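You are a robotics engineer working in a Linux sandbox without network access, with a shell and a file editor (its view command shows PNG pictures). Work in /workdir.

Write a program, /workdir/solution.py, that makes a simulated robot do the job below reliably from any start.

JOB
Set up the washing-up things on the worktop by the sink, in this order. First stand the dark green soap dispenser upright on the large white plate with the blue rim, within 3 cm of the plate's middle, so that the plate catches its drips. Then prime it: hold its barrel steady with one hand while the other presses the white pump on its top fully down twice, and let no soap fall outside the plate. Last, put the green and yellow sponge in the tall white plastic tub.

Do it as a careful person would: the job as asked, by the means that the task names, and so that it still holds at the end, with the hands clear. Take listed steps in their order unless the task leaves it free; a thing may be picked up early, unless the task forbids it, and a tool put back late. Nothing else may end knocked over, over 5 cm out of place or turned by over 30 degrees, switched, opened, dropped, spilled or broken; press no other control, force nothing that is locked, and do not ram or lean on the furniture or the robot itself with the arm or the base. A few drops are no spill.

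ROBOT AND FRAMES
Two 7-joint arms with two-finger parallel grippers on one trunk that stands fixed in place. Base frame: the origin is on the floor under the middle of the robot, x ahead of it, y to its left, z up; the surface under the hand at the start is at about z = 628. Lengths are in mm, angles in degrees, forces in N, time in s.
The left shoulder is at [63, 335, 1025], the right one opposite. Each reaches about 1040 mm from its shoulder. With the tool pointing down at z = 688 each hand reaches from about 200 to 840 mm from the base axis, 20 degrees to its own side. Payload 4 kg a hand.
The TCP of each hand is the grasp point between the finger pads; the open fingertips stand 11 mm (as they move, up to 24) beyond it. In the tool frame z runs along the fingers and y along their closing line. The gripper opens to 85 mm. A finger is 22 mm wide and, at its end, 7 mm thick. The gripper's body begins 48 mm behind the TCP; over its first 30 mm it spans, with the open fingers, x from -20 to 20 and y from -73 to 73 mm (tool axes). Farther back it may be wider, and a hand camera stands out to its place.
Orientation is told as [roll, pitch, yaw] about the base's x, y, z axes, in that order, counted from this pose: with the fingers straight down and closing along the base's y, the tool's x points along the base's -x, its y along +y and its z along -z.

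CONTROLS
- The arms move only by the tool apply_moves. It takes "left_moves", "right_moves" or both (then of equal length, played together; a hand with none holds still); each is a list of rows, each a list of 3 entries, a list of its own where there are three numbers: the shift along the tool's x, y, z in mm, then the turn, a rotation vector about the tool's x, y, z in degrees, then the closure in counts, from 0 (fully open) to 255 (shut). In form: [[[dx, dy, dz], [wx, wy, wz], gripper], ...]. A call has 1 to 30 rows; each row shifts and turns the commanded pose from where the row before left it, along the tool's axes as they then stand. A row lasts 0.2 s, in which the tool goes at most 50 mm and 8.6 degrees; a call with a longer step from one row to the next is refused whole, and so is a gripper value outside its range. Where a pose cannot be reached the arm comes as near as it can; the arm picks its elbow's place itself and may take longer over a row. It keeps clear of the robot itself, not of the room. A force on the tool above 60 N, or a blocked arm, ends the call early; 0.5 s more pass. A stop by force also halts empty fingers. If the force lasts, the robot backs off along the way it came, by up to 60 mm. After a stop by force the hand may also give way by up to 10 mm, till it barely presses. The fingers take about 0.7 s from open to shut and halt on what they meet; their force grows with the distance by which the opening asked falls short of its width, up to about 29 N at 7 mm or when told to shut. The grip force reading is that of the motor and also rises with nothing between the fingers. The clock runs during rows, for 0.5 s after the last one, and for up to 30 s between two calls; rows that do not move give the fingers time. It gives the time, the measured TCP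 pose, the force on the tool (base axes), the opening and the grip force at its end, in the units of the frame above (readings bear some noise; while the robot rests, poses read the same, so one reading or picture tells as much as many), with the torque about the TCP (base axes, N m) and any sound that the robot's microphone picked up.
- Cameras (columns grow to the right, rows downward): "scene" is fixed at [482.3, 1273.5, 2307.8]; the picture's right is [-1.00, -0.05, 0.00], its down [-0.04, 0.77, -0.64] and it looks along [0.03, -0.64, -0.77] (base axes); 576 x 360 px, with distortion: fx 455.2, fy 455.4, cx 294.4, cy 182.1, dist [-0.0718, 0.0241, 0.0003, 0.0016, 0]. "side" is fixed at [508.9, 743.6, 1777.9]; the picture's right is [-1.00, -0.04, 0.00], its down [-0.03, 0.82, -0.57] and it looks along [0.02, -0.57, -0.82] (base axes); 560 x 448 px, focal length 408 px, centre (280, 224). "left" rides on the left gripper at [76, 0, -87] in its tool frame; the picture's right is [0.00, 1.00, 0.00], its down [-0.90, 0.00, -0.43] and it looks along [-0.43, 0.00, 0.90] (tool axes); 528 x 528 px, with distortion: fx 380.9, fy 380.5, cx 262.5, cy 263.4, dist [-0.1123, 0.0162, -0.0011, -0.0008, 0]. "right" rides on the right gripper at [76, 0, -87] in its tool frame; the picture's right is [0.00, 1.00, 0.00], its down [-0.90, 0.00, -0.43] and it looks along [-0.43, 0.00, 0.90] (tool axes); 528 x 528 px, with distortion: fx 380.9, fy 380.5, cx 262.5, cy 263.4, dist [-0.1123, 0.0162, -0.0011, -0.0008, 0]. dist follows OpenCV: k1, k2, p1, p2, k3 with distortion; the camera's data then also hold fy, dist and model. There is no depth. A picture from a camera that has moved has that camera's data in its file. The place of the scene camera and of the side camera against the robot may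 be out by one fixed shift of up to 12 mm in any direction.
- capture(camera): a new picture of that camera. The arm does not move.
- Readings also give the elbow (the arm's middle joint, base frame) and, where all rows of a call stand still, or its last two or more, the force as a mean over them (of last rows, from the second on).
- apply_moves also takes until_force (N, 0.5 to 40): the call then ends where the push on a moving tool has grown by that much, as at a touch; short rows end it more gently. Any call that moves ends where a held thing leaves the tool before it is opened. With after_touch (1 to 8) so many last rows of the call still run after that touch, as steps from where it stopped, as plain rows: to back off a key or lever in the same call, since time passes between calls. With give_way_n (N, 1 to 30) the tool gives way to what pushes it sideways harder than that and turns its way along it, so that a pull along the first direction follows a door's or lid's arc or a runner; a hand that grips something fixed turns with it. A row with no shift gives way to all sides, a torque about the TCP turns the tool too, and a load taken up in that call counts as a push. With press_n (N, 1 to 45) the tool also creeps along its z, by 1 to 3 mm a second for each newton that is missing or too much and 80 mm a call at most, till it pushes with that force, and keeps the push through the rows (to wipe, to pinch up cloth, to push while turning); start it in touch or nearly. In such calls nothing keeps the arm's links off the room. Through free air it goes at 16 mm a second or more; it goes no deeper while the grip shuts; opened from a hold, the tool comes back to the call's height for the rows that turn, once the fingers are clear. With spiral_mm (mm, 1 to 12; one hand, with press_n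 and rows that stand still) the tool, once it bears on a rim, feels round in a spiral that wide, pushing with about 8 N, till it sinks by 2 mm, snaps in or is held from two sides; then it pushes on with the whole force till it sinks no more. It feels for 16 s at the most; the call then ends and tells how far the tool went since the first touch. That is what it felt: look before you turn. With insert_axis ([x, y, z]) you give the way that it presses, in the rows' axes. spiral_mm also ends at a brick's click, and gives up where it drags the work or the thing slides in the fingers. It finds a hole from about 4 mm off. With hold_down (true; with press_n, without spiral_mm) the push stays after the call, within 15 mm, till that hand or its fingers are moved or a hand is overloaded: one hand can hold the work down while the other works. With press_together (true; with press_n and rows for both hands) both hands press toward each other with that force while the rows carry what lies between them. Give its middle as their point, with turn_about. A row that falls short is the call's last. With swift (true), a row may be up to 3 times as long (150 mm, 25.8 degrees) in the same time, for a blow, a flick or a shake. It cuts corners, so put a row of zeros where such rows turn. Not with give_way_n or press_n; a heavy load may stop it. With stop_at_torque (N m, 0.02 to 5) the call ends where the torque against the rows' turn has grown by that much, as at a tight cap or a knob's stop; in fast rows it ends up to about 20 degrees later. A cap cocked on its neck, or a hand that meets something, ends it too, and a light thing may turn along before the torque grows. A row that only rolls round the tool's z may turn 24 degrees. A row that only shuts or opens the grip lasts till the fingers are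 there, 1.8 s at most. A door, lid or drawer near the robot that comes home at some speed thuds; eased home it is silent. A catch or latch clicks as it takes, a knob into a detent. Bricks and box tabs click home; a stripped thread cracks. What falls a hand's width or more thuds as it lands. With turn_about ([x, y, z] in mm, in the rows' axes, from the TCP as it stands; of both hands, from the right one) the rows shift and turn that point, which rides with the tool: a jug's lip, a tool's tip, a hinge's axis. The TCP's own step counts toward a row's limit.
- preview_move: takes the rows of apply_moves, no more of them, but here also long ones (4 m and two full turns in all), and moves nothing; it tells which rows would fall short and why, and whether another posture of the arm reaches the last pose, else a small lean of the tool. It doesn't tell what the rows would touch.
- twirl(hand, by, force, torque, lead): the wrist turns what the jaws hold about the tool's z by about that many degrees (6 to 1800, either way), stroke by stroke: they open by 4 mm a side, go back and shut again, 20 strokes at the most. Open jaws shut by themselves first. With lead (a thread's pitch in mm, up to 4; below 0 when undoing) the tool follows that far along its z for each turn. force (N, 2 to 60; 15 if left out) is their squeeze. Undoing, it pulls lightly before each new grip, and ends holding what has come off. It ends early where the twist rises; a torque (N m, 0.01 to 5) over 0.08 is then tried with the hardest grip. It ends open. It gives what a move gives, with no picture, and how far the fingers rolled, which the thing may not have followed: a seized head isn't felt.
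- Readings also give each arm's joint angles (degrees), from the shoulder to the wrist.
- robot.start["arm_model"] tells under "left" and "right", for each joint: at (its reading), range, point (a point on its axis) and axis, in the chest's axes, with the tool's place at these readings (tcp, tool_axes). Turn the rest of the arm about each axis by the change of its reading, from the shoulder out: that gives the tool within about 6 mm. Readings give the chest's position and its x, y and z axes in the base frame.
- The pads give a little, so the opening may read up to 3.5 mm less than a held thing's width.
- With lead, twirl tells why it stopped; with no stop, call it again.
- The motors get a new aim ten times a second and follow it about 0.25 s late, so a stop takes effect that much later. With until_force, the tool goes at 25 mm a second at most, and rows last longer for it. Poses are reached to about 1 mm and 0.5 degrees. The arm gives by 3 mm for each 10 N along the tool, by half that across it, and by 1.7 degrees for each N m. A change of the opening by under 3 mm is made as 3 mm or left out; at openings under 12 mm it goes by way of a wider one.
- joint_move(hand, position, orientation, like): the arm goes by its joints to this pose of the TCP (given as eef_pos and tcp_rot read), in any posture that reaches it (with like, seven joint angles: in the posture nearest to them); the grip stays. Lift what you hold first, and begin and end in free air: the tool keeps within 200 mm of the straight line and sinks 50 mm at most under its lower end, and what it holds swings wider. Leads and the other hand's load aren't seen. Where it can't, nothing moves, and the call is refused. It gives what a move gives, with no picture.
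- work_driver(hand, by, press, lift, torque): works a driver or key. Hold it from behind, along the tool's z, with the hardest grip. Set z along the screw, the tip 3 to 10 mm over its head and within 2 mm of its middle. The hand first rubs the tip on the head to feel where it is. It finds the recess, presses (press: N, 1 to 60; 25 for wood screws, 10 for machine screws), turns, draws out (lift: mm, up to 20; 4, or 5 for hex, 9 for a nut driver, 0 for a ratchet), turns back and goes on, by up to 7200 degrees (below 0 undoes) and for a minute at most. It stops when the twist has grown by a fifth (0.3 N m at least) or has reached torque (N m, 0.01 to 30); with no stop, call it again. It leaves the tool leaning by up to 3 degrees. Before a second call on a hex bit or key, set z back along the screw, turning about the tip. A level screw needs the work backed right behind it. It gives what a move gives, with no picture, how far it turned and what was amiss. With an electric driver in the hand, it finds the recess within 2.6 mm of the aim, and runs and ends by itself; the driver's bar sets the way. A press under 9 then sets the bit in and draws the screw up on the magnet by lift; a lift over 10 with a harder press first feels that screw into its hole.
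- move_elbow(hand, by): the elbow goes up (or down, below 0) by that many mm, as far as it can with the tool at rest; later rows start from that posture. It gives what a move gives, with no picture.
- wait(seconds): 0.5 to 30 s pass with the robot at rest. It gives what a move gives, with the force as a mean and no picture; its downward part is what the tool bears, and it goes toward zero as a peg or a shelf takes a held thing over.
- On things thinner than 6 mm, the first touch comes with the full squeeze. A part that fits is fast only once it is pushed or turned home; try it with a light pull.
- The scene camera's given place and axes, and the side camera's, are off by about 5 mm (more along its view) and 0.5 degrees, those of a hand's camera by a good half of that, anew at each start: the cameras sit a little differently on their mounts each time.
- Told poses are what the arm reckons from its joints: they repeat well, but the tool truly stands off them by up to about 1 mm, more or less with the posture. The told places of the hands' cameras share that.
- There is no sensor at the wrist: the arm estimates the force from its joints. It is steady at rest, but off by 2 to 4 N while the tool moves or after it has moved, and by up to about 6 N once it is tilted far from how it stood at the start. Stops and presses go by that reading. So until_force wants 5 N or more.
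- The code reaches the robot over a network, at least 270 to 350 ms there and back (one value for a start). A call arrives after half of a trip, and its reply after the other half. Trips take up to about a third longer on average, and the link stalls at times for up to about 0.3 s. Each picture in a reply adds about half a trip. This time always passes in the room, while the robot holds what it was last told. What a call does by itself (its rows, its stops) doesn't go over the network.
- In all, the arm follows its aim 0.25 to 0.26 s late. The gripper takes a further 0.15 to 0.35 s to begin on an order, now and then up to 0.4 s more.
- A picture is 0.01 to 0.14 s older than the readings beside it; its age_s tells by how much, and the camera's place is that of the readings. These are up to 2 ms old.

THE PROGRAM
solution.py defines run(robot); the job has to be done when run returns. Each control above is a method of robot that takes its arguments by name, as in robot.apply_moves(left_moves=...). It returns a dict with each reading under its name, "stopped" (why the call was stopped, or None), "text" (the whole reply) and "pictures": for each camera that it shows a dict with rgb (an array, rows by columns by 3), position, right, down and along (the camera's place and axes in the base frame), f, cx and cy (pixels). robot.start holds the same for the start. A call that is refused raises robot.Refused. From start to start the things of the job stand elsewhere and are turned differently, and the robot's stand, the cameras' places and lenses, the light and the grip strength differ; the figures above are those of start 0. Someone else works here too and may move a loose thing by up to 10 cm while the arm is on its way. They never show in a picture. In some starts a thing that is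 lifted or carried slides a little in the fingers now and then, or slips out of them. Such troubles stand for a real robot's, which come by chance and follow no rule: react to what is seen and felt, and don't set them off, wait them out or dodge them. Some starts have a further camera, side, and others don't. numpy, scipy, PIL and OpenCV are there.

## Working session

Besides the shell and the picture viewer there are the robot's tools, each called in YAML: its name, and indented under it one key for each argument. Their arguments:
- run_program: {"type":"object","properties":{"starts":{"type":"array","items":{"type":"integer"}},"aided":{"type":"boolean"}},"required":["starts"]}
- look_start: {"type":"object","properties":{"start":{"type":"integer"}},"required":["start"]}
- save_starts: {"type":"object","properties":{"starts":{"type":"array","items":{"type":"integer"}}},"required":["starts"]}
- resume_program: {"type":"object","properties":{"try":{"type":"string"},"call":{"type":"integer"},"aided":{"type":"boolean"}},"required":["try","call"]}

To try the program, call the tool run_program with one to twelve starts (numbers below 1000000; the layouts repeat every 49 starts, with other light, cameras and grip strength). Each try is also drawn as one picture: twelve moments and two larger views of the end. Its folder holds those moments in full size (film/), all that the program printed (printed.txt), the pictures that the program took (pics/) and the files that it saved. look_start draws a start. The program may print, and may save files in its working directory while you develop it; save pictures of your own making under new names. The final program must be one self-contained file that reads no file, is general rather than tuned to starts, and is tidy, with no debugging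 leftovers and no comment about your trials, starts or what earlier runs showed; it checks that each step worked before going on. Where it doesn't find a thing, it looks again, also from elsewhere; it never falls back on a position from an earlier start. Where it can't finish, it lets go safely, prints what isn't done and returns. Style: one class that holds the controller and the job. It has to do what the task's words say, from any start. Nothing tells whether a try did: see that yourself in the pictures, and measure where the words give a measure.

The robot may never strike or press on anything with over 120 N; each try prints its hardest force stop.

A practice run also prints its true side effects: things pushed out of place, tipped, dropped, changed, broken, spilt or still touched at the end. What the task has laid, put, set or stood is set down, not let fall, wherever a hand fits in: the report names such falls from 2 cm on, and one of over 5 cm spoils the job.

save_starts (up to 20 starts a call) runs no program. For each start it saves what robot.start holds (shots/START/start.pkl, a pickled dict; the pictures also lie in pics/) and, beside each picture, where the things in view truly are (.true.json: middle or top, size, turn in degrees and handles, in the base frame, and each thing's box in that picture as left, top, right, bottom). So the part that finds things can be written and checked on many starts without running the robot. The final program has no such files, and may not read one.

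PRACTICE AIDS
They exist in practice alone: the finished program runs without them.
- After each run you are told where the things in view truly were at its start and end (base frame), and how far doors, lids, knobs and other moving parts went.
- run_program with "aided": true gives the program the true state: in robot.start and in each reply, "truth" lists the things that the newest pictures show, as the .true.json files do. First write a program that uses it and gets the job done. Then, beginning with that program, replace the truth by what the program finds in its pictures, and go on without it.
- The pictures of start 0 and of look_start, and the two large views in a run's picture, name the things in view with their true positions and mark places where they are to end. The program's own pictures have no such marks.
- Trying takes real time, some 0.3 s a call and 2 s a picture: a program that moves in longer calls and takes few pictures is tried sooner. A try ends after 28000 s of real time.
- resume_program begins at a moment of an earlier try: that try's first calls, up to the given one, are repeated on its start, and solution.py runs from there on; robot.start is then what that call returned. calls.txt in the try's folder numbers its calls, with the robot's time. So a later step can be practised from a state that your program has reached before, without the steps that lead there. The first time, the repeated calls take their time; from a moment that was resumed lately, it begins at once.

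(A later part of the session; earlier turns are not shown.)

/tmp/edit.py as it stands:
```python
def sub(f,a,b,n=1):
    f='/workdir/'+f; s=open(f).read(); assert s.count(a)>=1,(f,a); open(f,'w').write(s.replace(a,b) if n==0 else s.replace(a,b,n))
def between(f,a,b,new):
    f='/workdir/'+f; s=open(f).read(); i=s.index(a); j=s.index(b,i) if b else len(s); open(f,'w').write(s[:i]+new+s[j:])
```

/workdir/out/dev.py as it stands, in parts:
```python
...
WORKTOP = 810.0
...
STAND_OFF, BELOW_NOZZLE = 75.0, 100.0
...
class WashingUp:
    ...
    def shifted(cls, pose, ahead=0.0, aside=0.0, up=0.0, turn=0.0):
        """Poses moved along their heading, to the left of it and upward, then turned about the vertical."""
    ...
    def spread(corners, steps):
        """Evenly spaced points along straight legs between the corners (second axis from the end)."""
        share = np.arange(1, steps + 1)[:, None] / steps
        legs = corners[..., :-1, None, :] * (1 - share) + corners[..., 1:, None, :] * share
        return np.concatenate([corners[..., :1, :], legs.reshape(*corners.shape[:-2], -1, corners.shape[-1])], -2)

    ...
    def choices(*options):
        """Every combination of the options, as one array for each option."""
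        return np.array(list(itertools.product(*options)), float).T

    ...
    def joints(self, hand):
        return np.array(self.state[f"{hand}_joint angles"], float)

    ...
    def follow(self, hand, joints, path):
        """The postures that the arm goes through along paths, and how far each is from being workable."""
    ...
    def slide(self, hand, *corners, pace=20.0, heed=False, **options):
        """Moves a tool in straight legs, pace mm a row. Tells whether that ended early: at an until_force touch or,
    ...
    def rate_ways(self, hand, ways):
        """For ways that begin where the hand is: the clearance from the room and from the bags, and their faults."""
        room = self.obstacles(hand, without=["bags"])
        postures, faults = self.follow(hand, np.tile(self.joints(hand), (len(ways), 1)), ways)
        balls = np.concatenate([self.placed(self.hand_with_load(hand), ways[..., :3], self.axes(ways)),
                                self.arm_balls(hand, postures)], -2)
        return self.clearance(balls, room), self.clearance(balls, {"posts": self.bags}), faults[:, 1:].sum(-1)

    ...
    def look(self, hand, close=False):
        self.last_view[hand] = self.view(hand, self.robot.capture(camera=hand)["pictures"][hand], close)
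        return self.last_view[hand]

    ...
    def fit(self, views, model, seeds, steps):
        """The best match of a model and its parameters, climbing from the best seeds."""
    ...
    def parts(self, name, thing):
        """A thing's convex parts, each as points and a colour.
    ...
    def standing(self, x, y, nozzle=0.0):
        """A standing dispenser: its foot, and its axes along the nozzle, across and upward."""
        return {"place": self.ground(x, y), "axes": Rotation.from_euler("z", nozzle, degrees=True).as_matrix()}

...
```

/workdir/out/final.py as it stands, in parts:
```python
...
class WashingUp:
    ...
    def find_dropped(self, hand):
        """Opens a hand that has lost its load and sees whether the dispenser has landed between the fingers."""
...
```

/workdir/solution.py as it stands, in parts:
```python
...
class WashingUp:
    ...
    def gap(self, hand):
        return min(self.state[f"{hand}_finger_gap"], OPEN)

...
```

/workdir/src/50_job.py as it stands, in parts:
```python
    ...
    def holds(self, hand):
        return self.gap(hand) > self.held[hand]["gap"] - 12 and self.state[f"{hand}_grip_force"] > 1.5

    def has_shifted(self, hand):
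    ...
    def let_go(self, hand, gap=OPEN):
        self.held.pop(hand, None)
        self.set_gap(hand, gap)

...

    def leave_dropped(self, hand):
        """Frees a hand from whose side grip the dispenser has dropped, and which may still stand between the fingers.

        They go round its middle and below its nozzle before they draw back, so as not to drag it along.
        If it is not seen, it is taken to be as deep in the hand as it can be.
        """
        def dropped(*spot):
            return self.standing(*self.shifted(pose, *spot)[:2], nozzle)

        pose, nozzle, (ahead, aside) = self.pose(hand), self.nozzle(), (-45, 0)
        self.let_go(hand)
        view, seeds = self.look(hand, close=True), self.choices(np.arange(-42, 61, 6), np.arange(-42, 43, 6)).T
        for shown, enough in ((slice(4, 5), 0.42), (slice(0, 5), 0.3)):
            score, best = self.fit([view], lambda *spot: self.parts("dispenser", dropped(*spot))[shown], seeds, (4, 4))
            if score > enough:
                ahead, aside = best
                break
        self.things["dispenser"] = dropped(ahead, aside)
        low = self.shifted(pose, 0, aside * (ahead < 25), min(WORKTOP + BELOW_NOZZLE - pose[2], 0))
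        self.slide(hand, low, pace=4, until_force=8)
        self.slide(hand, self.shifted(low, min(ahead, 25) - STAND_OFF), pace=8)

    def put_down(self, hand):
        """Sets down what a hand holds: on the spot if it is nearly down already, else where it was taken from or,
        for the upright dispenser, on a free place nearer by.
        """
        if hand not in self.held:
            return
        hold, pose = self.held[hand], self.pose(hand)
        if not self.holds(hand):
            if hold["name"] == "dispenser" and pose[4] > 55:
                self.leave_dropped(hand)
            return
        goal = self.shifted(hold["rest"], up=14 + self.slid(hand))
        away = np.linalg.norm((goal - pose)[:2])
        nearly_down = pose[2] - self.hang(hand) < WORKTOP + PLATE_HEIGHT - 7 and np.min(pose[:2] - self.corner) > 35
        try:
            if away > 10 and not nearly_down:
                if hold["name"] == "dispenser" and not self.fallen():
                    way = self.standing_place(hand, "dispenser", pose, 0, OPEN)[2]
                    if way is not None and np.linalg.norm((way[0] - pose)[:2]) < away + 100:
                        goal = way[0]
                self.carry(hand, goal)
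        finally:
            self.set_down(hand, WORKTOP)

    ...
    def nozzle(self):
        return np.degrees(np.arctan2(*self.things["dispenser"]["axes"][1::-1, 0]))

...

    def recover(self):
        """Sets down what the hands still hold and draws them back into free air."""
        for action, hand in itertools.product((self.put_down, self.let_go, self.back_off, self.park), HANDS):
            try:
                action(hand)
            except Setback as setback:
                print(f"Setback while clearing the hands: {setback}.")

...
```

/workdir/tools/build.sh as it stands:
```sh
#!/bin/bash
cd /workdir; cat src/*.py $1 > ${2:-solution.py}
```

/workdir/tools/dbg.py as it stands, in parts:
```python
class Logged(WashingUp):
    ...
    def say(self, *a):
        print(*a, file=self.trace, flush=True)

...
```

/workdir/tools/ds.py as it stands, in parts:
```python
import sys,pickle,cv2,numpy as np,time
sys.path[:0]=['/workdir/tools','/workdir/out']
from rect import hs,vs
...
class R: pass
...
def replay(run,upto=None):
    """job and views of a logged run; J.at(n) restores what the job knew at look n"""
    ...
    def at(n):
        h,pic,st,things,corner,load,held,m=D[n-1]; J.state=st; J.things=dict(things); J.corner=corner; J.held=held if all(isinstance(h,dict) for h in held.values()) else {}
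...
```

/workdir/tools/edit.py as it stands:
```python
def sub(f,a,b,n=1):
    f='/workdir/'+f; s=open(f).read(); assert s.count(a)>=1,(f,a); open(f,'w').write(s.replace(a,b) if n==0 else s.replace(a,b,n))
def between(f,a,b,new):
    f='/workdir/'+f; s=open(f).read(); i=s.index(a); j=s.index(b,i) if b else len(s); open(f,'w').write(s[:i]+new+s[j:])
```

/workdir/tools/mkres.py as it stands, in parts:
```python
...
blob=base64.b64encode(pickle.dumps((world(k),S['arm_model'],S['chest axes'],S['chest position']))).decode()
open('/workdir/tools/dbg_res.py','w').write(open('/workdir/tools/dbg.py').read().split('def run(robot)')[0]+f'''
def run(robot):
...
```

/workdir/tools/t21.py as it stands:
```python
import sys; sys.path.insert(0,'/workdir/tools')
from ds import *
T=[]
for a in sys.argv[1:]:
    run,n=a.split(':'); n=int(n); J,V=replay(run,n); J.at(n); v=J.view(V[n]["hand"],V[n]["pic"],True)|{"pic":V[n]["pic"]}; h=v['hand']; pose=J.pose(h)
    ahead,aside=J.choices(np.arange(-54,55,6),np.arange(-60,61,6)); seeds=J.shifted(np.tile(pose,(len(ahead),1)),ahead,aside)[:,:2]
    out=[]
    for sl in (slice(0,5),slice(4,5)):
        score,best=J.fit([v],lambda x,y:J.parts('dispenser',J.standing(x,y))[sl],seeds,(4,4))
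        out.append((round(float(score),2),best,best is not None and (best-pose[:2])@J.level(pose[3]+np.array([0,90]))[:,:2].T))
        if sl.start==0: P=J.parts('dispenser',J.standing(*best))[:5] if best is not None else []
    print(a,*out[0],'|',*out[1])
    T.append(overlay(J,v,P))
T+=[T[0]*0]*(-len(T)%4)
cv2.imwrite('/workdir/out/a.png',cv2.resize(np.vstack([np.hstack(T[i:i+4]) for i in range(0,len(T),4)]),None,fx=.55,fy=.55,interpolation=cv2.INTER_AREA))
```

run_program:
  starts: [26,3,20,33,41,17]
  aided: true

```text
start 26: the program ran to its end; ended at 995 s after 381 calls; force stops 0; side effects: soap tipped; used small plate was pushed out of place; picture: runs/041_start26/film.png
truly, at the start (base frame, mm): dish soap dispenser middle [771.0, -149.0, 875.0], turned -114.0 degrees; dinner plate middle [528.0, 401.0, 824.0], turned -80.0 degrees; soap pump middle [762.0, -145.0, 965.0], slid to -0.0 (shut 0.0, open 14.0); sponge middle [291.0, 323.0, 826.0]; white tub middle [675.0, 150.0, 875.0], turned 178.0 degrees; sink tap spout middle [692.0, -512.0, 1154.0], turned to 0.0 degrees (shut 0.0, open 60.0); muddy lime middle [382.0, 110.0, 829.0], turned -90.0 degrees; muddy lime middle [332.0, 50.0, 828.0], turned -90.0 degrees; dish brush middle [350.0, 560.0, 830.0], turned -85.0 degrees
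truly, at the end (base frame, mm): dish soap dispenser middle [426.0, -295.0, 671.0], turned -132.0 degrees; dinner plate middle [528.0, 401.0, 824.0], turned -80.0 degrees; soap pump middle [492.0, -356.0, 689.0], slid to -0.0 (shut 0.0, open 14.0); sponge middle [291.0, 323.0, 826.0]; white tub middle [675.0, 150.0, 875.0], turned 178.0 degrees; dish brush middle [350.0, 560.0, 830.0], turned -85.0 degrees; muddy lime middle [382.0, 110.0, 829.0], turned -90.0 degrees; sink tap spout middle [692.0, -512.0, 1154.0], turned to 0.0 degrees (shut 0.0, open 60.0); muddy lime middle [331.0, 50.0, 828.0], turned -93.0 degrees; bag of lemons middle [744.0, -248.0, 1236.0], turned -90.0 degrees
truly, parts that move: soap pump slides from 0 (shut) to 14 (open) mm: -0 at the start, -0 to -0 on the way, -0 at the end; sink tap spout turns from 0 (shut) to 60 (open) degrees: 0 at the start, 0 to 0 on the way, 0 at the end; sink tap lever turns from 0 (shut) to 40 (open) degrees: -0 at the start, -0 to -0 on the way, -0 at the end
Setback: the right hand did not get through (SIMULATED DROP).
Setback while clearing the hands: the right hand did not get through (it fell short).
Setback: the dispenser was not found.
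Setback: the dispenser was not found.
Setback: the dispenser was not found.
Setback: the dispenser was not found.
Setback: the dispenser was not found.
Setback: the dispenser was not found.
Setback: the dispenser was not found.
Setback: the dispenser was not found.
Setback: the dispenser was not found.
Setback: the dispenser was not found.
Setback: the dispenser was not found.
Setback: the dispenser was not found.
Setback: the dispenser was not found.
Not finished: the dispenser is not on the plate; the dispenser is not primed; the sponge is not in the tub.

start 3: the program ran to its end; ended at 487 s after 219 calls; force stops 0; side effects: none; picture: runs/041_start3/film.png
truly, at the start (base frame, mm): dish soap dispenser middle [764.0, -154.0, 875.0], turned -134.0 degrees; dinner plate middle [587.0, 340.0, 824.0], turned -179.0 degrees; soap pump middle [757.0, -148.0, 965.0], slid to -0.0 (shut 0.0, open 14.0); sponge middle [284.0, 208.0, 826.0]; white tub middle [755.0, 55.0, 875.0], turned -90.0 degrees; sink tap spout middle [692.0, -562.0, 1154.0], turned to 0.0 degrees (shut 0.0, open 60.0); muddy lime middle [420.0, 135.0, 829.0], turned -90.0 degrees; muddy lime middle [370.0, 75.0, 828.0], turned -90.0 degrees
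truly, at the end (base frame, mm): dish soap dispenser middle [592.0, 345.0, 879.0], turned -139.0 degrees; dinner plate middle [587.0, 340.0, 824.0], turned -179.0 degrees; soap pump middle [586.0, 352.0, 969.0], slid to -0.0 (shut 0.0, open 14.0); sponge middle [758.0, 53.0, 861.0]; white tub middle [755.0, 55.0, 875.0], turned -90.0 degrees; opened fish sauce bottle cap middle [720.0, 610.0, 1004.0], turned -90.0 degrees; dish brush middle [350.0, 510.0, 830.0], turned -85.0 degrees; muddy lime middle [420.0, 135.0, 829.0], turned -90.0 degrees; opened fish sauce bottle middle [720.0, 610.0, 910.0], turned -90.0 degrees; bag of lemons middle [744.0, -298.0, 1236.0], turned -90.0 degrees; tall glass middle [650.0, 44.0, 868.0], turned -90.0 degrees; sink tap spout middle [692.0, -562.0, 1154.0], turned to 0.0 degrees (shut 0.0, open 60.0); muddy lime middle [370.0, 75.0, 828.0], turned -90.0 degrees
truly, parts that move: soap pump slides from 0 (shut) to 14 (open) mm: -0 at the start, -0 to 14 on the way, -0 at the end; sink tap spout turns from 0 (shut) to 60 (open) degrees: 0 at the start, 0 to 0 on the way, 0 at the end; sink tap lever turns from 0 (shut) to 40 (open) degrees: -0 at the start, -0 to -0 on the way, -0 at the end; top window-side drawer slides from 0 (shut) to 360 (open) mm: -0 at the start, -0 to -0 on the way, -0 at the end; left window handle turns from 0 (shut) to 90 (open) degrees: 0 at the start, 0 to 0 on the way, 0 at the end
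Setback: the right hand did not get through (SIMULATED DROP).
Setback: the right hand did not get through (SIMULATED DROP).
Setback: the right hand did not get through (SIMULATED DROP).
Stroke 1: the pump went down by 14.5 mm, to its stop.
Stroke 2: the pump went down by 15.0 mm, to its stop.
Done: the primed dispenser stands 7 mm from the plate's middle, and the sponge is in the tub.

start 20: the program ran to its end; ended at 467 s after 209 calls; force stops 0; side effects: none; picture: runs/041_start20/film.png
truly, at the start (base frame, mm): dish soap dispenser middle [756.0, -167.0, 875.0], turned 89.0 degrees; dinner plate middle [540.0, 331.0, 824.0], turned 179.0 degrees; soap pump middle [765.0, -167.0, 965.0], slid to -0.0 (shut 0.0, open 14.0); sponge middle [492.0, 156.0, 826.0]; white tub middle [747.0, 298.0, 875.0], turned 88.0 degrees; muddy lime middle [420.0, 189.0, 829.0], turned -90.0 degrees; muddy lime middle [370.0, 129.0, 828.0], turned -90.0 degrees; sink tap spout middle [692.0, -562.0, 1154.0], turned to 0.0 degrees (shut 0.0, open 60.0); tall glass middle [650.0, 98.0, 868.0], turned -90.0 degrees; dish brush middle [350.0, 510.0, 830.0], turned -85.0 degrees; bag of chayote middle [745.0, -120.0, 1234.0], turned -90.0 degrees
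truly, at the end (base frame, mm): dish soap dispenser middle [541.0, 333.0, 879.0], turned 115.0 degrees; dinner plate middle [540.0, 331.0, 824.0], turned 179.0 degrees; soap pump middle [549.0, 337.0, 969.0], slid to -0.0 (shut 0.0, open 14.0); sponge middle [746.0, 298.0, 861.0]; white tub middle [747.0, 298.0, 875.0], turned 88.0 degrees; muddy lime middle [420.0, 189.0, 829.0], turned -90.0 degrees; dish brush middle [350.0, 510.0, 830.0], turned -85.0 degrees; opened fish sauce bottle cap middle [720.0, 610.0, 1004.0], turned -90.0 degrees; muddy lime middle [370.0, 129.0, 828.0], turned -90.0 degrees; tall glass middle [650.0, 98.0, 868.0], turned -90.0 degrees; bag of lemons middle [744.0, -298.0, 1236.0], turned -90.0 degrees; sink tap spout middle [692.0, -562.0, 1154.0], turned to 0.0 degrees (shut 0.0, open 60.0); opened fish sauce bottle middle [720.0, 610.0, 910.0], turned -90.0 degrees
truly, parts that move: soap pump slides from 0 (shut) to 14 (open) mm: -0 at the start, -0 to 14 on the way, -0 at the end; sink tap spout turns from 0 (shut) to 60 (open) degrees: 0 at the start, 0 to 0 on the way, 0 at the end; sink tap lever turns from 0 (shut) to 40 (open) degrees: -0 at the start, -0 to -0 on the way, -0 at the end
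Setback: the right hand did not get through (SIMULATED DROP).
Setback: the right hand did not get through (SIMULATED DROP).
Setback: the right hand did not get through (SIMULATED DROP).
Stroke 1: the pump went down by 14.0 mm, to its stop.
Stroke 2: the pump went down by 14.6 mm, to its stop.
Done: the primed dispenser stands 3 mm from the plate's middle, and the sponge is in the tub.

start 33: the program ran to its end; ended at 434 s after 192 calls; force stops 0; side effects: none; picture: runs/041_start33/film.png
truly, at the start (base frame, mm): dish soap dispenser middle [761.0, -136.0, 875.0], turned 124.0 degrees; dinner plate middle [550.0, 489.0, 824.0], turned 6.0 degrees; soap pump middle [769.0, -131.0, 965.0], slid to -0.0 (shut 0.0, open 14.0); sponge middle [351.0, 349.0, 826.0]; white tub middle [746.0, 293.0, 875.0], turned 7.0 degrees; sink tap spout middle [692.0, -512.0, 1154.0], turned to 0.0 degrees (shut 0.0, open 60.0); muddy lime middle [420.0, 235.0, 829.0], turned -90.0 degrees; muddy lime middle [370.0, 175.0, 828.0], turned -90.0 degrees; tall glass middle [650.0, 144.0, 868.0], turned -90.0 degrees; sink tap lever middle [787.0, -514.0, 883.0], turned to -0.0 degrees (shut 0.0, open 40.0); bag of lemons middle [744.0, -248.0, 1236.0], turned -90.0 degrees
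truly, at the end (base frame, mm): dish soap dispenser middle [547.0, 474.0, 879.0], turned 150.0 degrees; dinner plate middle [550.0, 489.0, 824.0], turned 6.0 degrees; soap pump middle [552.0, 482.0, 969.0], slid to -0.0 (shut 0.0, open 14.0); sponge middle [747.0, 295.0, 861.0]; white tub middle [746.0, 293.0, 875.0], turned 7.0 degrees; opened fish sauce bottle cap middle [720.0, 660.0, 1004.0], turned -90.0 degrees; dish brush middle [350.0, 560.0, 830.0], turned -85.0 degrees; opened fish sauce bottle middle [720.0, 660.0, 910.0], turned -90.0 degrees; sink tap spout middle [692.0, -512.0, 1154.0], turned to 0.0 degrees (shut 0.0, open 60.0); muddy lime middle [420.0, 235.0, 829.0], turned -90.0 degrees; bag of lemons middle [744.0, -248.0, 1236.0], turned -90.0 degrees; mung bean jar lid middle [710.0, 780.0, 915.0], turned -90.0 degrees
truly, parts that move: soap pump slides from 0 (shut) to 14 (open) mm: -0 at the start, -0 to 14 on the way, -0 at the end; sink tap spout turns from 0 (shut) to 60 (open) degrees: 0 at the start, 0 to 0 on the way, 0 at the end; sink tap lever turns from 0 (shut) to 40 (open) degrees: -0 at the start, -0 to -0 on the way, -0 at the end; top window-side drawer slides from 0 (shut) to 360 (open) mm: -0 at the start, -0 to -0 on the way, -0 at the end; tomato ketchup bottle flip lid turns from 0 (shut) to 150 (open) degrees: -0 at the start, -0 to -0 on the way, -0 at the end
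Setback: the right hand did not get through (SIMULATED DROP).
Setback: the dispenser has slid in the fingers and needs a new grip.
Setback: the right hand did not get through (SIMULATED DROP).
Stroke 1: the pump went down by 14.6 mm, to its stop.
Stroke 2: the pump went down by 15.1 mm, to its stop.
Done: the primed dispenser stands 15 mm from the plate's middle, and the sponge is in the tub.

start 41: the program ran to its end; ended at 495 s after 221 calls; force stops 0; side effects: none; picture: runs/041_start41/film.png
truly, at the start (base frame, mm): dish soap dispenser middle [765.0, -231.0, 875.0], turned 141.0 degrees; dinner plate middle [569.0, 369.0, 824.0], turned 150.0 degrees; sponge middle [306.0, 232.0, 826.0]; white tub middle [755.0, 47.0, 875.0], turned -90.0 degrees; muddy lime middle [420.0, 127.0, 829.0], turned -90.0 degrees; muddy lime middle [370.0, 67.0, 828.0], turned -90.0 degrees; tall glass middle [650.0, 36.0, 868.0], turned -90.0 degrees; sink tap spout middle [692.0, -612.0, 1154.0], turned to 0.0 degrees (shut 0.0, open 60.0); bag of chayote middle [745.0, -170.0, 1234.0], turned -90.0 degrees; dish brush middle [350.0, 460.0, 830.0], turned -85.0 degrees
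truly, at the end (base frame, mm): dish soap dispenser middle [570.0, 369.0, 879.0], turned 110.0 degrees; dinner plate middle [569.0, 369.0, 824.0], turned 150.0 degrees; soap pump middle [578.0, 372.0, 969.0], slid to -0.0 (shut 0.0, open 14.0); sponge middle [755.0, 48.0, 861.0]; white tub middle [755.0, 47.0, 875.0], turned -90.0 degrees; opened fish sauce bottle cap middle [720.0, 560.0, 1004.0], turned -90.0 degrees; dish brush middle [350.0, 460.0, 830.0], turned -85.0 degrees; opened fish sauce bottle middle [720.0, 560.0, 910.0], turned -90.0 degrees; muddy lime middle [420.0, 127.0, 829.0], turned -90.0 degrees; bag of lemons middle [744.0, -348.0, 1236.0], turned -90.0 degrees; mung bean jar lid middle [710.0, 680.0, 915.0], turned -90.0 degrees; bag of chayote middle [745.0, -170.0, 1234.0], turned -90.0 degrees
truly, parts that move: sink tap spout turns from 0 (shut) to 60 (open) degrees: 0 at the start, 0 to 0 on the way, 0 at the end; soap pump slides from 0 (shut) to 14 (open) mm: -0 at the start, -0 to 14 on the way, -0 at the end; sink tap lever turns from 0 (shut) to 40 (open) degrees: -0 at the start, -0 to -0 on the way, -0 at the end; top window-side drawer slides from 0 (shut) to 360 (open) mm: -0 at the start, -0 to -0 on the way, -0 at the end; tomato ketchup bottle flip lid turns from 0 (shut) to 150 (open) degrees: -0 at the start, -0 to -0 on the way, -0 at the end
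Setback: the right hand did not get through (SIMULATED DROP).
Setback while clearing the hands: the right hand did not get through (stopped in row 1 (right hand): the arm was blocked; the commanded pose is now the measured one).
Setback: the right hand did not get through (SIMULATED DROP).
Setback: the right hand did not get through (SIMULATED DROP).
Stroke 1: the pump went down by 15.0 mm, to its stop.
Stroke 2: the pump went down by 15.5 mm, to its stop.
Done: the primed dispenser stands 2 mm from the plate's middle, and the sponge is in the tub.

start 17: the program ran to its end; ended at 549 s after 250 calls; force stops 0; side effects: none; picture: runs/041_start17/film.png
truly, at the start (base frame, mm): dish soap dispenser middle [758.0, -238.0, 875.0], turned 34.0 degrees; dinner plate middle [713.0, 300.0, 824.0], turned -159.0 degrees; soap pump middle [763.0, -246.0, 965.0], slid to -0.0 (shut 0.0, open 14.0); sponge middle [307.0, 193.0, 826.0]; white tub middle [755.0, 66.0, 875.0], turned -90.0 degrees; muddy lime middle [420.0, 146.0, 829.0], turned -90.0 degrees; muddy lime middle [370.0, 86.0, 828.0], turned -90.0 degrees; tall glass middle [650.0, 55.0, 868.0], turned -90.0 degrees; sink tap spout middle [692.0, -612.0, 1154.0], turned to 0.0 degrees (shut 0.0, open 60.0); bag of chayote middle [745.0, -170.0, 1234.0], turned -90.0 degrees; dish brush middle [350.0, 460.0, 830.0], turned -85.0 degrees
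truly, at the end (base frame, mm): dish soap dispenser middle [708.0, 297.0, 879.0], turned 119.0 degrees; dinner plate middle [713.0, 300.0, 824.0], turned -159.0 degrees; soap pump middle [716.0, 302.0, 969.0], slid to -0.0 (shut 0.0, open 14.0); sponge middle [755.0, 65.0, 861.0]; white tub middle [755.0, 66.0, 875.0], turned -90.0 degrees; opened fish sauce bottle cap middle [720.0, 560.0, 1004.0], turned -90.0 degrees; opened fish sauce bottle middle [720.0, 560.0, 910.0], turned -90.0 degrees; tall glass middle [650.0, 55.0, 868.0], turned -90.0 degrees; bag of lemons middle [744.0, -348.0, 1236.0], turned -90.0 degrees; muddy lime middle [420.0, 146.0, 829.0], turned -90.0 degrees; mung bean jar lid middle [710.0, 680.0, 915.0], turned -90.0 degrees; bag of chayote middle [745.0, -170.0, 1234.0], turned -90.0 degrees
truly, parts that move: soap pump slides from 0 (shut) to 14 (open) mm: -0 at the start, -0 to 14 on the way, -0 at the end; sink tap spout turns from 0 (shut) to 60 (open) degrees: 0 at the start, 0 to 0 on the way, 0 at the end; sink tap lever turns from 0 (shut) to 40 (open) degrees: -0 at the start, -0 to -0 on the way, -0 at the end; top window-side drawer slides from 0 (shut) to 360 (open) mm: -0 at the start, -0 to -0 on the way, -0 at the end
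Setback: the right hand did not get through (SIMULATED DROP).
Setback while clearing the hands: the right hand did not get through (it fell short).
Setback: the right hand did not get through (SIMULATED DROP).
Setback: the right hand did not get through (SIMULATED DROP).
Stroke 1: the pump went down by 15.1 mm, to its stop.
Stroke 2: the pump went down by 14.7 mm, to its stop.
Done: the primed dispenser stands 5 mm from the plate's middle, and the sponge is in the tub.
```

```bash
cd /workdir; for s in 26 41 17; do echo == $s; f=$(find runs/041_start$s -name trace.txt); n=$(grep -n -m1 "RECOVER.*SIMULATED" $f | cut -d: -f1); sed -n "$((n-2)),$((n+19))p" $f | cut -c1-175; done
```

```text
== 26
76.6 carry/slide/call r [501.4  24.1 927.6  50.5  72.1] F [1.2, -1.1, -3.5] g 72.8 25.8 q [ 18  43 -11 137  22 -69   7]  
78.6 carry/slide/call r [489.4  86.3 931.4  46.5  71.6] F [1.9, 0.1, 0.3] g 27.2 13.2 q [ 32  42 -14 133   2 -66  10] stopped in row 5 (right hand): the held thing left the to
RECOVER the right hand did not get through (SIMULATED DROP) stand_dispenser/<genexpr>/lower_onto_plate/carry/slide
80.2 let_go/set_gap/call r [489.8  86.  930.8  46.5  71.9] F [0.4, 0.0, -2.2] g 85.2 0.1 q [ 32  43 -14 134   2 -67  10]  
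look 11 right
  TRUE 11 [451.  69. 873.] -110.0
82.8 leave_dropped/slide/call r [487.9  88.2 930.2  46.4  71.8] F [-1.3, -1.7, 0.7] g 84.8 0.1 q [ 32  43 -14 133   1 -67  10] stopped in row 4 (right hand): the force on the 
85.7 leave_dropped/slide/call r [440.5  46.  928.7  46.3  71.6] F [3.9, 3.1, 21.5] g 85.5 0.2 q [ 11  53 -45 144  -7 -80  36]  
88.5 leave_dropped/slide/call l [ 477.1  393.6 1146.6    8.2   14.9] F [2.1, 2.5, -1.9] g 85.2 0.1 q [-5  4  5 86  0 75  1]  
89.6 let_go/set_gap/call l [ 477.1  393.6 1146.6    8.2   14.9] F [2.1, 2.4, -1.9] g 85.2 0.1 q [-5  4  5 86  0 75  1]  
90.7 let_go/set_gap/call r [439.9  44.9 928.4  46.4  71.4] F [2.4, 1.9, 22.8] g 85.2 0.7 q [ 11  53 -45 144  -7 -80  36]  
93.8 back_off/slide/call r [ 460.7   20.4 1035.8   46.3   71.6] F [1.0, -0.9, -5.2] g 85.2 0.0 q [ -8  29 -56 140  -7 -49  28]  
96.6 back_off/slide/call l [ 477.3  393.5 1146.5    8.2   14.9] F [2.9, 2.1, -0.5] g 85.2 0.1 q [-5  4  5 86  0 75  1]  
97.7 back_off/slide/call r [ 461.    24.4 1048.9   46.4   71.3] F [2.1, -0.7, -3.1] g 85.2 0.0 q [ -9  26 -57 138  -8 -45  27]  
100.7 go_to/travel/call l [ 330.1  335.2 1130.1   -0.    44.9] F [1.9, -1.1, -0.8] g 85.2 0.0 q [  0 -39   2 129   0  44   2]  
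104.0 go_to/travel/call r [ 467.4 -149.6 1059.1   29.4   51.8] F [0.6, 1.1, -4.2] g 85.2 0.1 q [ -5  -6 -28 134  -4  -1  14]  
107.3 go_to/travel/call r [ 330.3 -335.6 1128.7   -0.1   45. ] F [1.8, 1.3, -1.7] g 85.2 0.0 q [  0 -39   2 130   0  44   1]  
110.3 go_to/travel/call l [ 477.5  393.  1145.8    8.1   15.1] F [1.1, 0.3, -0.2] g 85.2 0.0 q [-6  4  4 86  0 75  1]  
look 12 left
  TRUE 12 [ 304. -322. 1083.] -171.0
  find plate True [527.9 400.1 810. ] [0.97, 0.97] 
  on plate None
== 41
73.9 carry/slide/call r [ 640.9 -110.8  908.    27.4   69.2] F [1.8, 2.0, -2.0] g 73.2 21.2 q [ 11  44  -5 128  12 -60   2]  
76.3 carry/slide/call r [592.2 -65.  915.5  32.1  68.8] F [1.5, 1.2, 2.5] g 61.6 20.7 q [ 16  42  -7 133  10 -62   4] stopped in row 5 (right hand): the held thing left the to
RECOVER the right hand did not get through (SIMULATED DROP) stand_dispenser/<genexpr>/lower_onto_plate/carry/slide
80.8 carry/slide/call r [558.9 -32.7 919.6  -8.5  70.4] F [3.5, -8.5, 32.1] g 59.2 20.1 q [ 51  46 -10 115 -73 -70  22]  
83.7 carry/slide/call l [ 518.6  365.8 1146.9    3.7   14.9] F [0.1, 1.3, -2.1] g 85.2 0.0 q [-3  9  2 80 -1 76  2]  
85.2 carry/slide/call r [558.  -31.1 919.2  -8.6  71.6] F [-0.1, 2.9, 2.3] g 59.6 21.5 q [ 51  47 -10 116 -72 -72  20] stopped in row 1 (right hand): the arm was blocked; the 
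86.7 set_down/slide/call r [558.  -31.5 919.3  -8.7  71.7] F [0.4, 2.9, 2.1] g 59.6 21.3 q [ 52  47 -10 116 -72 -72  20] stopped in row 3 (right hand): the force on the tool c
88.3 set_down/slide/call r [558.7 -31.5 919.2  -8.7  71.9] F [0.7, 1.9, 1.7] g 59.6 20.7 q [ 52  47 -10 116 -72 -73  20] stopped in row 3 (right hand): the force on the tool c
89.3 let_go/set_gap/call l [ 519.1  366.  1146.6    3.7   14.9] F [1.7, 0.0, -2.2] g 85.2 0.0 q [-3  9  2 80 -1 76  2]  
90.8 let_go/set_gap/call r [558.  -31.5 919.3  -8.7  71.7] F [0.3, 0.0, 1.0] g 85.2 0.2 q [ 52  47 -10 115 -73 -72  21]  
93.1 back_off/slide/call r [478.4 -18.5 918.9  -8.7  71.6] F [2.0, 2.3, 1.6] g 85.2 0.1 q [ 60  46 -13 120 -82 -78  16]  
96.4 go_to/travel/call l [ 330.1  335.2 1129.8    0.    45. ] F [1.4, 1.6, -2.5] g 85.2 0.0 q [  0 -39   1 130   0  44   2]  
99.6 go_to/travel/call r [386.   34.3 902.2   5.9  48. ] F [1.3, 1.9, 1.1] g 85.2 0.1 q [ 57  29 -17 131 -72 -47  11]  
103.3 go_to/travel/call r [ 436.9 -121.3 1130.1   20.2   57.6] F [1.0, 2.8, 2.1] g 85.2 0.1 q [ 19 -16  -7 132 -32   6  16]  
106.3 go_to/travel/call r [ 330.  -335.7 1129.9   -0.    45.1] F [0.9, 2.7, -0.1] g 85.2 0.0 q [  0 -39   2 130   0  44   1]  
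109.6 go_to/travel/call l [ 519.1  366.8 1146.8    3.7   15.1] F [1.7, 0.5, -1.4] g 85.2 0.1 q [-2  9  4 80 -1 76  2]  
look 12 left
  TRUE 12 [529. -45. 871.] 67.0
  find plate True [569.8 370.5 810. ] [0.96, 0.96] 
  on plate None
113.8 go_to/travel/call r [ 356.8 -276.8 1056.6   29.8   25.6] F [0.1, -0.1, 2.2] g 85.2 0.2 q [ -7 -15   2 123 -22  55  47]  
117.2 go_to/travel/call r [ 412.7 -225.2 1024.2   60.6   38.5] F [-1.0, 2.1, 1.0] g 85.2 0.1 q [-16   9   1 116 -45  67  95]  
== 17
76.8 carry/slide/call r [ 598.1 -116.6  926.1   16.6   68.8] F [-1.8, 2.0, -2.4] g 73.3 33.6 q [ 22  39  -6 136 -12 -65   5]  
78.9 carry/slide/call r [573.3 -50.7 933.3  19.5  69.2] F [-0.3, -1.0, 5.2] g 28.5 31.0 q [ 31  39  -8 134 -20 -64   8] stopped in row 5 (right hand): the held thing left the 
RECOVER the right hand did not get through (SIMULATED DROP) stand_dispenser/<genexpr>/lower_onto_plate/carry/slide
80.8 let_go/set_gap/call r [573.3 -50.6 933.6  19.6  69.2] F [-0.6, 0.6, 2.2] g 85.0 0.0 q [ 31  39  -8 134 -20 -64   8]  
look 12 right
  TRUE 12 [562. -65. 871.] 10.0
84.0 leave_dropped/slide/call r [576.  -59.4 909.1  19.6  69.2] F [-0.5, -0.3, 2.2] g 85.0 0.0 q [ 30  43  -7 135 -17 -68   6]  
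86.7 leave_dropped/slide/call r [516.6 -80.3 910.4  19.1  69.2] F [-2.0, 1.2, 2.0] g 85.0 0.0 q [ 21  47 -26 145 -25 -85  14]  
89.6 leave_dropped/slide/call l [ 662.9  302.5 1146.5   -3.2   15.1] F [1.3, 2.1, 1.4] g 85.0 0.0 q [ 2 31  0 49  0 86  1]  
90.6 let_go/set_gap/call l [ 662.9  302.5 1146.5   -3.2   15.1] F [1.3, 2.0, 1.5] g 85.0 0.1 q [ 2 31  0 49  0 86  1]  
91.6 let_go/set_gap/call r [516.5 -80.  910.2  19.3  69.2] F [-1.7, 1.0, 1.9] g 85.0 0.1 q [ 21  47 -26 145 -24 -85  14]  
94.5 go_to/travel/call l [ 498.5  324.4 1203.8   -1.5   30.1] F [1.7, 2.5, 1.8] g 85.0 0.0 q [ 0 -4  0 89  0 65  1]  
97.4 go_to/travel/call l [ 330.3  335.  1130.    -0.1   44.9] F [2.1, 2.1, 3.5] g 85.0 0.1 q [  1 -39   2 129   0  44   1]  
101.6 go_to/travel/call r [ 489.9 -106.6 1011.3   22.3   58.9] F [-2.4, 1.3, 1.7] g 85.0 0.0 q [ 14   9 -20 141 -20 -30  12]  
104.5 go_to/travel/call r [ 461.3 -236.6 1179.1   10.2   63.6] F [0.1, -0.4, 0.7] g 85.0 0.1 q [  6 -23  -6 131  -4   9   0]  
107.4 go_to/travel/call r [ 329.8 -335.6 1130.2   -0.2   45. ] F [-0.4, -0.5, 0.9] g 85.0 0.1 q [  0 -39   1 130   0  44   1]  
110.3 go_to/travel/call l [ 498.   323.7 1202.4   -1.5   29.8] F [0.2, 3.4, 1.4] g 85.0 0.1 q [ 2 -4  1 89  0 65  1]  
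113.1 go_to/travel/call l [ 661.7  303.  1145.6   -3.    14.9] F [-0.6, 1.2, 4.8] g 85.0 0.1 q [ 3 30  2 49 -1 86  1]  
look 13 left
  TRUE 13 [562. -65. 871.] 10.0
  find plate True [712.3 300.7 810. ] [0.96, 0.96] 
  on plate None
```

```bash
cd /workdir; tools/build.sh "" out/dev.py; python tools/t21.py 041_start26:11 041_start17:12; ls runs/041_start26/film | head -14; python - <<'EOF'
import cv2,glob,numpy as np
fs=sorted(glob.glob('/workdir/runs/041_start26/film/*'))
a=cv2.imread('/workdir/out/a.png'); b=cv2.imread(fs[1]); print(fs[1],b.shape,a.shape)
b=cv2.resize(b,None,fx=660/b.shape[1],fy=330/b.shape[0])
a[:330,660:1320]=b[:330,:660]; cv2.imwrite('/workdir/out/b.png',a)
EOF
```

```text
041_start26:11 0.27 [457.2  70.3] [-33.8  12.8] | 0.81 [457.2  69.8] [-34.2  12.5]
041_start17:12 0.41 [562.5 -65.6] [-15.1 -10.5] | 0.72 [561.5 -64.7] [-15.8  -9.3]
00_0s.png
01_44s.png
02_83s.png
03_107s.png
04_154s.png
05_222s.png
06_317s.png
07_444s.png
08_624s.png
09_731s.png
10_860s.png
11_995s.png
/workdir/runs/041_start26/film/01_44s.png (400, 640, 3) (330, 1320, 3)
```

View /workdir/out/b.png

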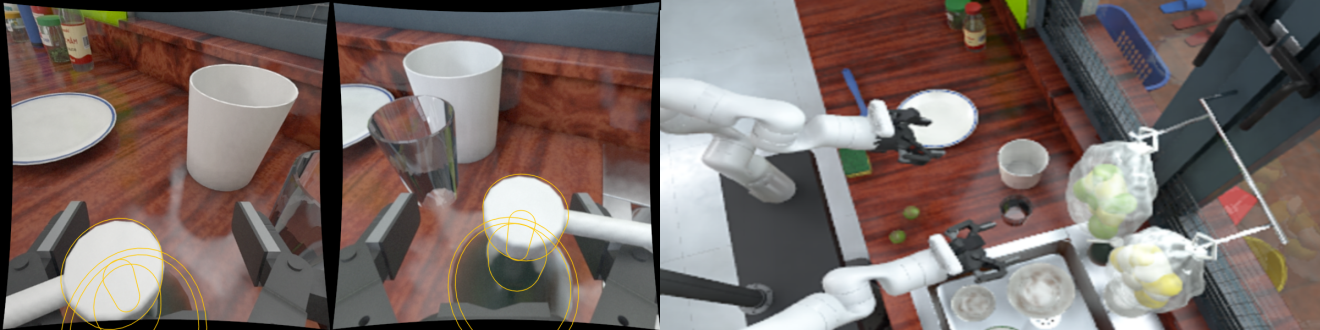

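```bash
cd /workdir/tools; cat > e.py <<'EOF'
from edit import *
between('src/50_job.py','    def leave_dropped(self, hand):','    def put_down(self, hand):','''    def find_dropped(self, hand, guess):
        """How far ahead of an open hand's TCP, and to the left of it, the dispenser stands. Unseen, it is guessed."""
        def dropped(*spot):
            return self.standing(*self.shifted(pose, *spot)[:2], self.nozzle())

        pose, view = self.pose(hand), self.look(hand, close=True)
        seeds = self.choices(np.arange(-42, 85, 6), np.arange(-42, 43, 6)).T
        for shown, enough in ((slice(4, 5), 0.42), (slice(0, 5), 0.3)):
            score, best = self.fit([view], lambda *spot: self.parts("dispenser", dropped(*spot))[shown], seeds, (4, 4))
            if score > enough:
                guess = best
                break
        self.things["dispenser"] = dropped(*guess)
        return guess

    def leave_dropped(self, hand):
        """Frees a hand from whose side grip the dispenser has dropped, and which may still stand between the fingers.

        They go round its middle and below its nozzle before they draw back, so as not to drag it along.
        On the way back the hand leans less if the elbow could not fold far enough otherwise.
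        """
        self.let_go(hand)
        for guess in (-45, STAND_OFF, STAND_OFF):
            (ahead, aside), pose = self.find_dropped(hand, (guess, 0)), self.pose(hand)
            if ahead > STAND_OFF - 20:
                return
            low = self.shifted(pose, 0, aside * (ahead < 25), min(WORKTOP + BELOW_NOZZLE - pose[2], 0))
            self.slide(hand, low, pace=4, until_force=8)
            ends = self.shifted(low, ahead - STAND_OFF) - np.outer(range(0, 41, 5), (0, 0, 0, 0, 1))
            faults = self.rate_ways(hand, self.spread(np.stack(np.broadcast_arrays(self.pose(hand), ends), 1), 12))[2]
            self.slide(hand, ends[faults.argmin()], pace=8)

''')
for f in ('tools/dbg.py','tools/dbg_drop.py'):
    between(f,'    def leave_dropped(self, hand):','    def recover(self):','''    def find_dropped(self, hand, guess):
        self.scores = []
        r = super().find_dropped(hand, guess)
        self.say("  dropped", self.scores, np.round(r), self.things["dispenser"]["place"], round(self.nozzle()))
        return r

''')
EOF
python e.py; cd ..; awk 'length>120' src/*.py; tools/build.sh "" out/dev.py; sed -n '/def follow/,/^$/p' src/10_kin.py; cat > tools/t22.py <<'EOF'
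import sys; sys.path.insert(0,'/workdir/tools')
from ds import *
for a,ahead,aside in (('041_start26:11',-34,12),('041_start17:12',-15,-10),('039_start26:11',-18,12),('039_start8:11',-8,1),('039_start12:11',-1,0)):
    run,n=a.split(':'); n=int(n); J,V=replay(run,n); J.at(n); J.held={}; pose=J.pose('right')
    low=J.shifted(pose,0,aside,min(910-pose[2],0)); ends=J.shifted(low,ahead-75)-np.outer(range(0,41,5),(0,0,0,0,1))
    ways=J.spread(np.stack(np.broadcast_arrays(pose,ends),1),12)
    post,f=J.follow('right',np.tile(J.joints('right'),(len(ways),1)),ways)
    print(a,np.round(J.rate_ways('right',ways)[2],1),np.round(post[:,-1,3]))
EOF
python tools/t22.py
```

```text
    def follow(self, hand, joints, path):
        """The postures that the arm goes through along paths, and how far each is from being workable."""
        postures, misses = [], []
        for pose in np.moveaxis(path, -2, 0):
            joints, miss = self.settle(hand, joints, pose, 3)
            postures.append(joints)
            misses.append(miss)
        postures = np.stack(postures, -2)
        return postures, np.maximum(np.stack(misses, -1) - 1, 0) + np.maximum(3 - self.slack(hand, postures), 0)

041_start26:11 [45.  36.4 24.5 10.9  0.1  0.   0.   0.   0. ] [154. 152. 149. 146. 142. 138. 133. 129. 124.]
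041_start17:12 [29.1 19.4  8.2  0.   0.   0.   0.   0.   0. ] [150. 148. 145. 142. 138. 134. 130. 126. 121.]
039_start26:11 [5.3 1.7 0.  0.  0.  0.  0.  0.2 0. ] [145. 143. 141. 138. 135. 131. 127. 123. 119.]
039_start8:11 [0. 0. 0. 0. 0. 0. 0. 0. 0.] [138. 137. 136. 133. 131. 128. 125. 121. 117.]
039_start12:11 [0. 0. 0. 0. 0. 0. 0. 0. 0.] [132. 130. 128. 125. 122. 118. 113. 109. 104.]
```

```bash
cd /workdir; for f in $(find runs -name trace.txt | sort); do grep -E "(carry|set_down)/slide/call r " $f | grep -oE " g [0-9.]+ [0-9.]+" | awk -v f=$f '$2<72 {a[int($2)]++} END {s=""; for(k in a) s=s" "k":"a[k]; if(s!="") print f, s}'; done | sed 's#runs/##; s#/[a-z/]*trace.txt##' | head -50
```

```text
038_start12  28:1 40:1 71:5
038_start26  28:1
038_start3  31:1
038_start8  16:1 27:1 42:1
039_start12  27:1 30:1 71:5
039_start26  28:1 32:1 70:4
039_start8  0:1 27:1 31:1
041_start17  28:2 71:4
041_start20  37:1
041_start26  27:1
041_start3  0:1 26:1 45:1
041_start33  27:1 71:2
041_start41  25:1 48:1 59:4 61:1
```

```bash
cd /workdir/tools; cat > e.py <<'EOF'
from edit import *
sub('src/50_job.py','''        return self.gap(hand) > self.held[hand]["gap"] - 12 and self.state[f"{hand}_grip_force"] > 1.5
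''','''        least = self.held[hand]["gap"] - (12 if self.held[hand]["name"] == "sponge" else 7)
        return self.gap(hand) > least and self.state[f"{hand}_grip_force"] > 1.5
''')
EOF
python e.py; cd ..; tools/build.sh tools/dbg_drop.py; python -c "import ast;ast.parse(open('solution.py').read())"
```

```text
(no output)
```

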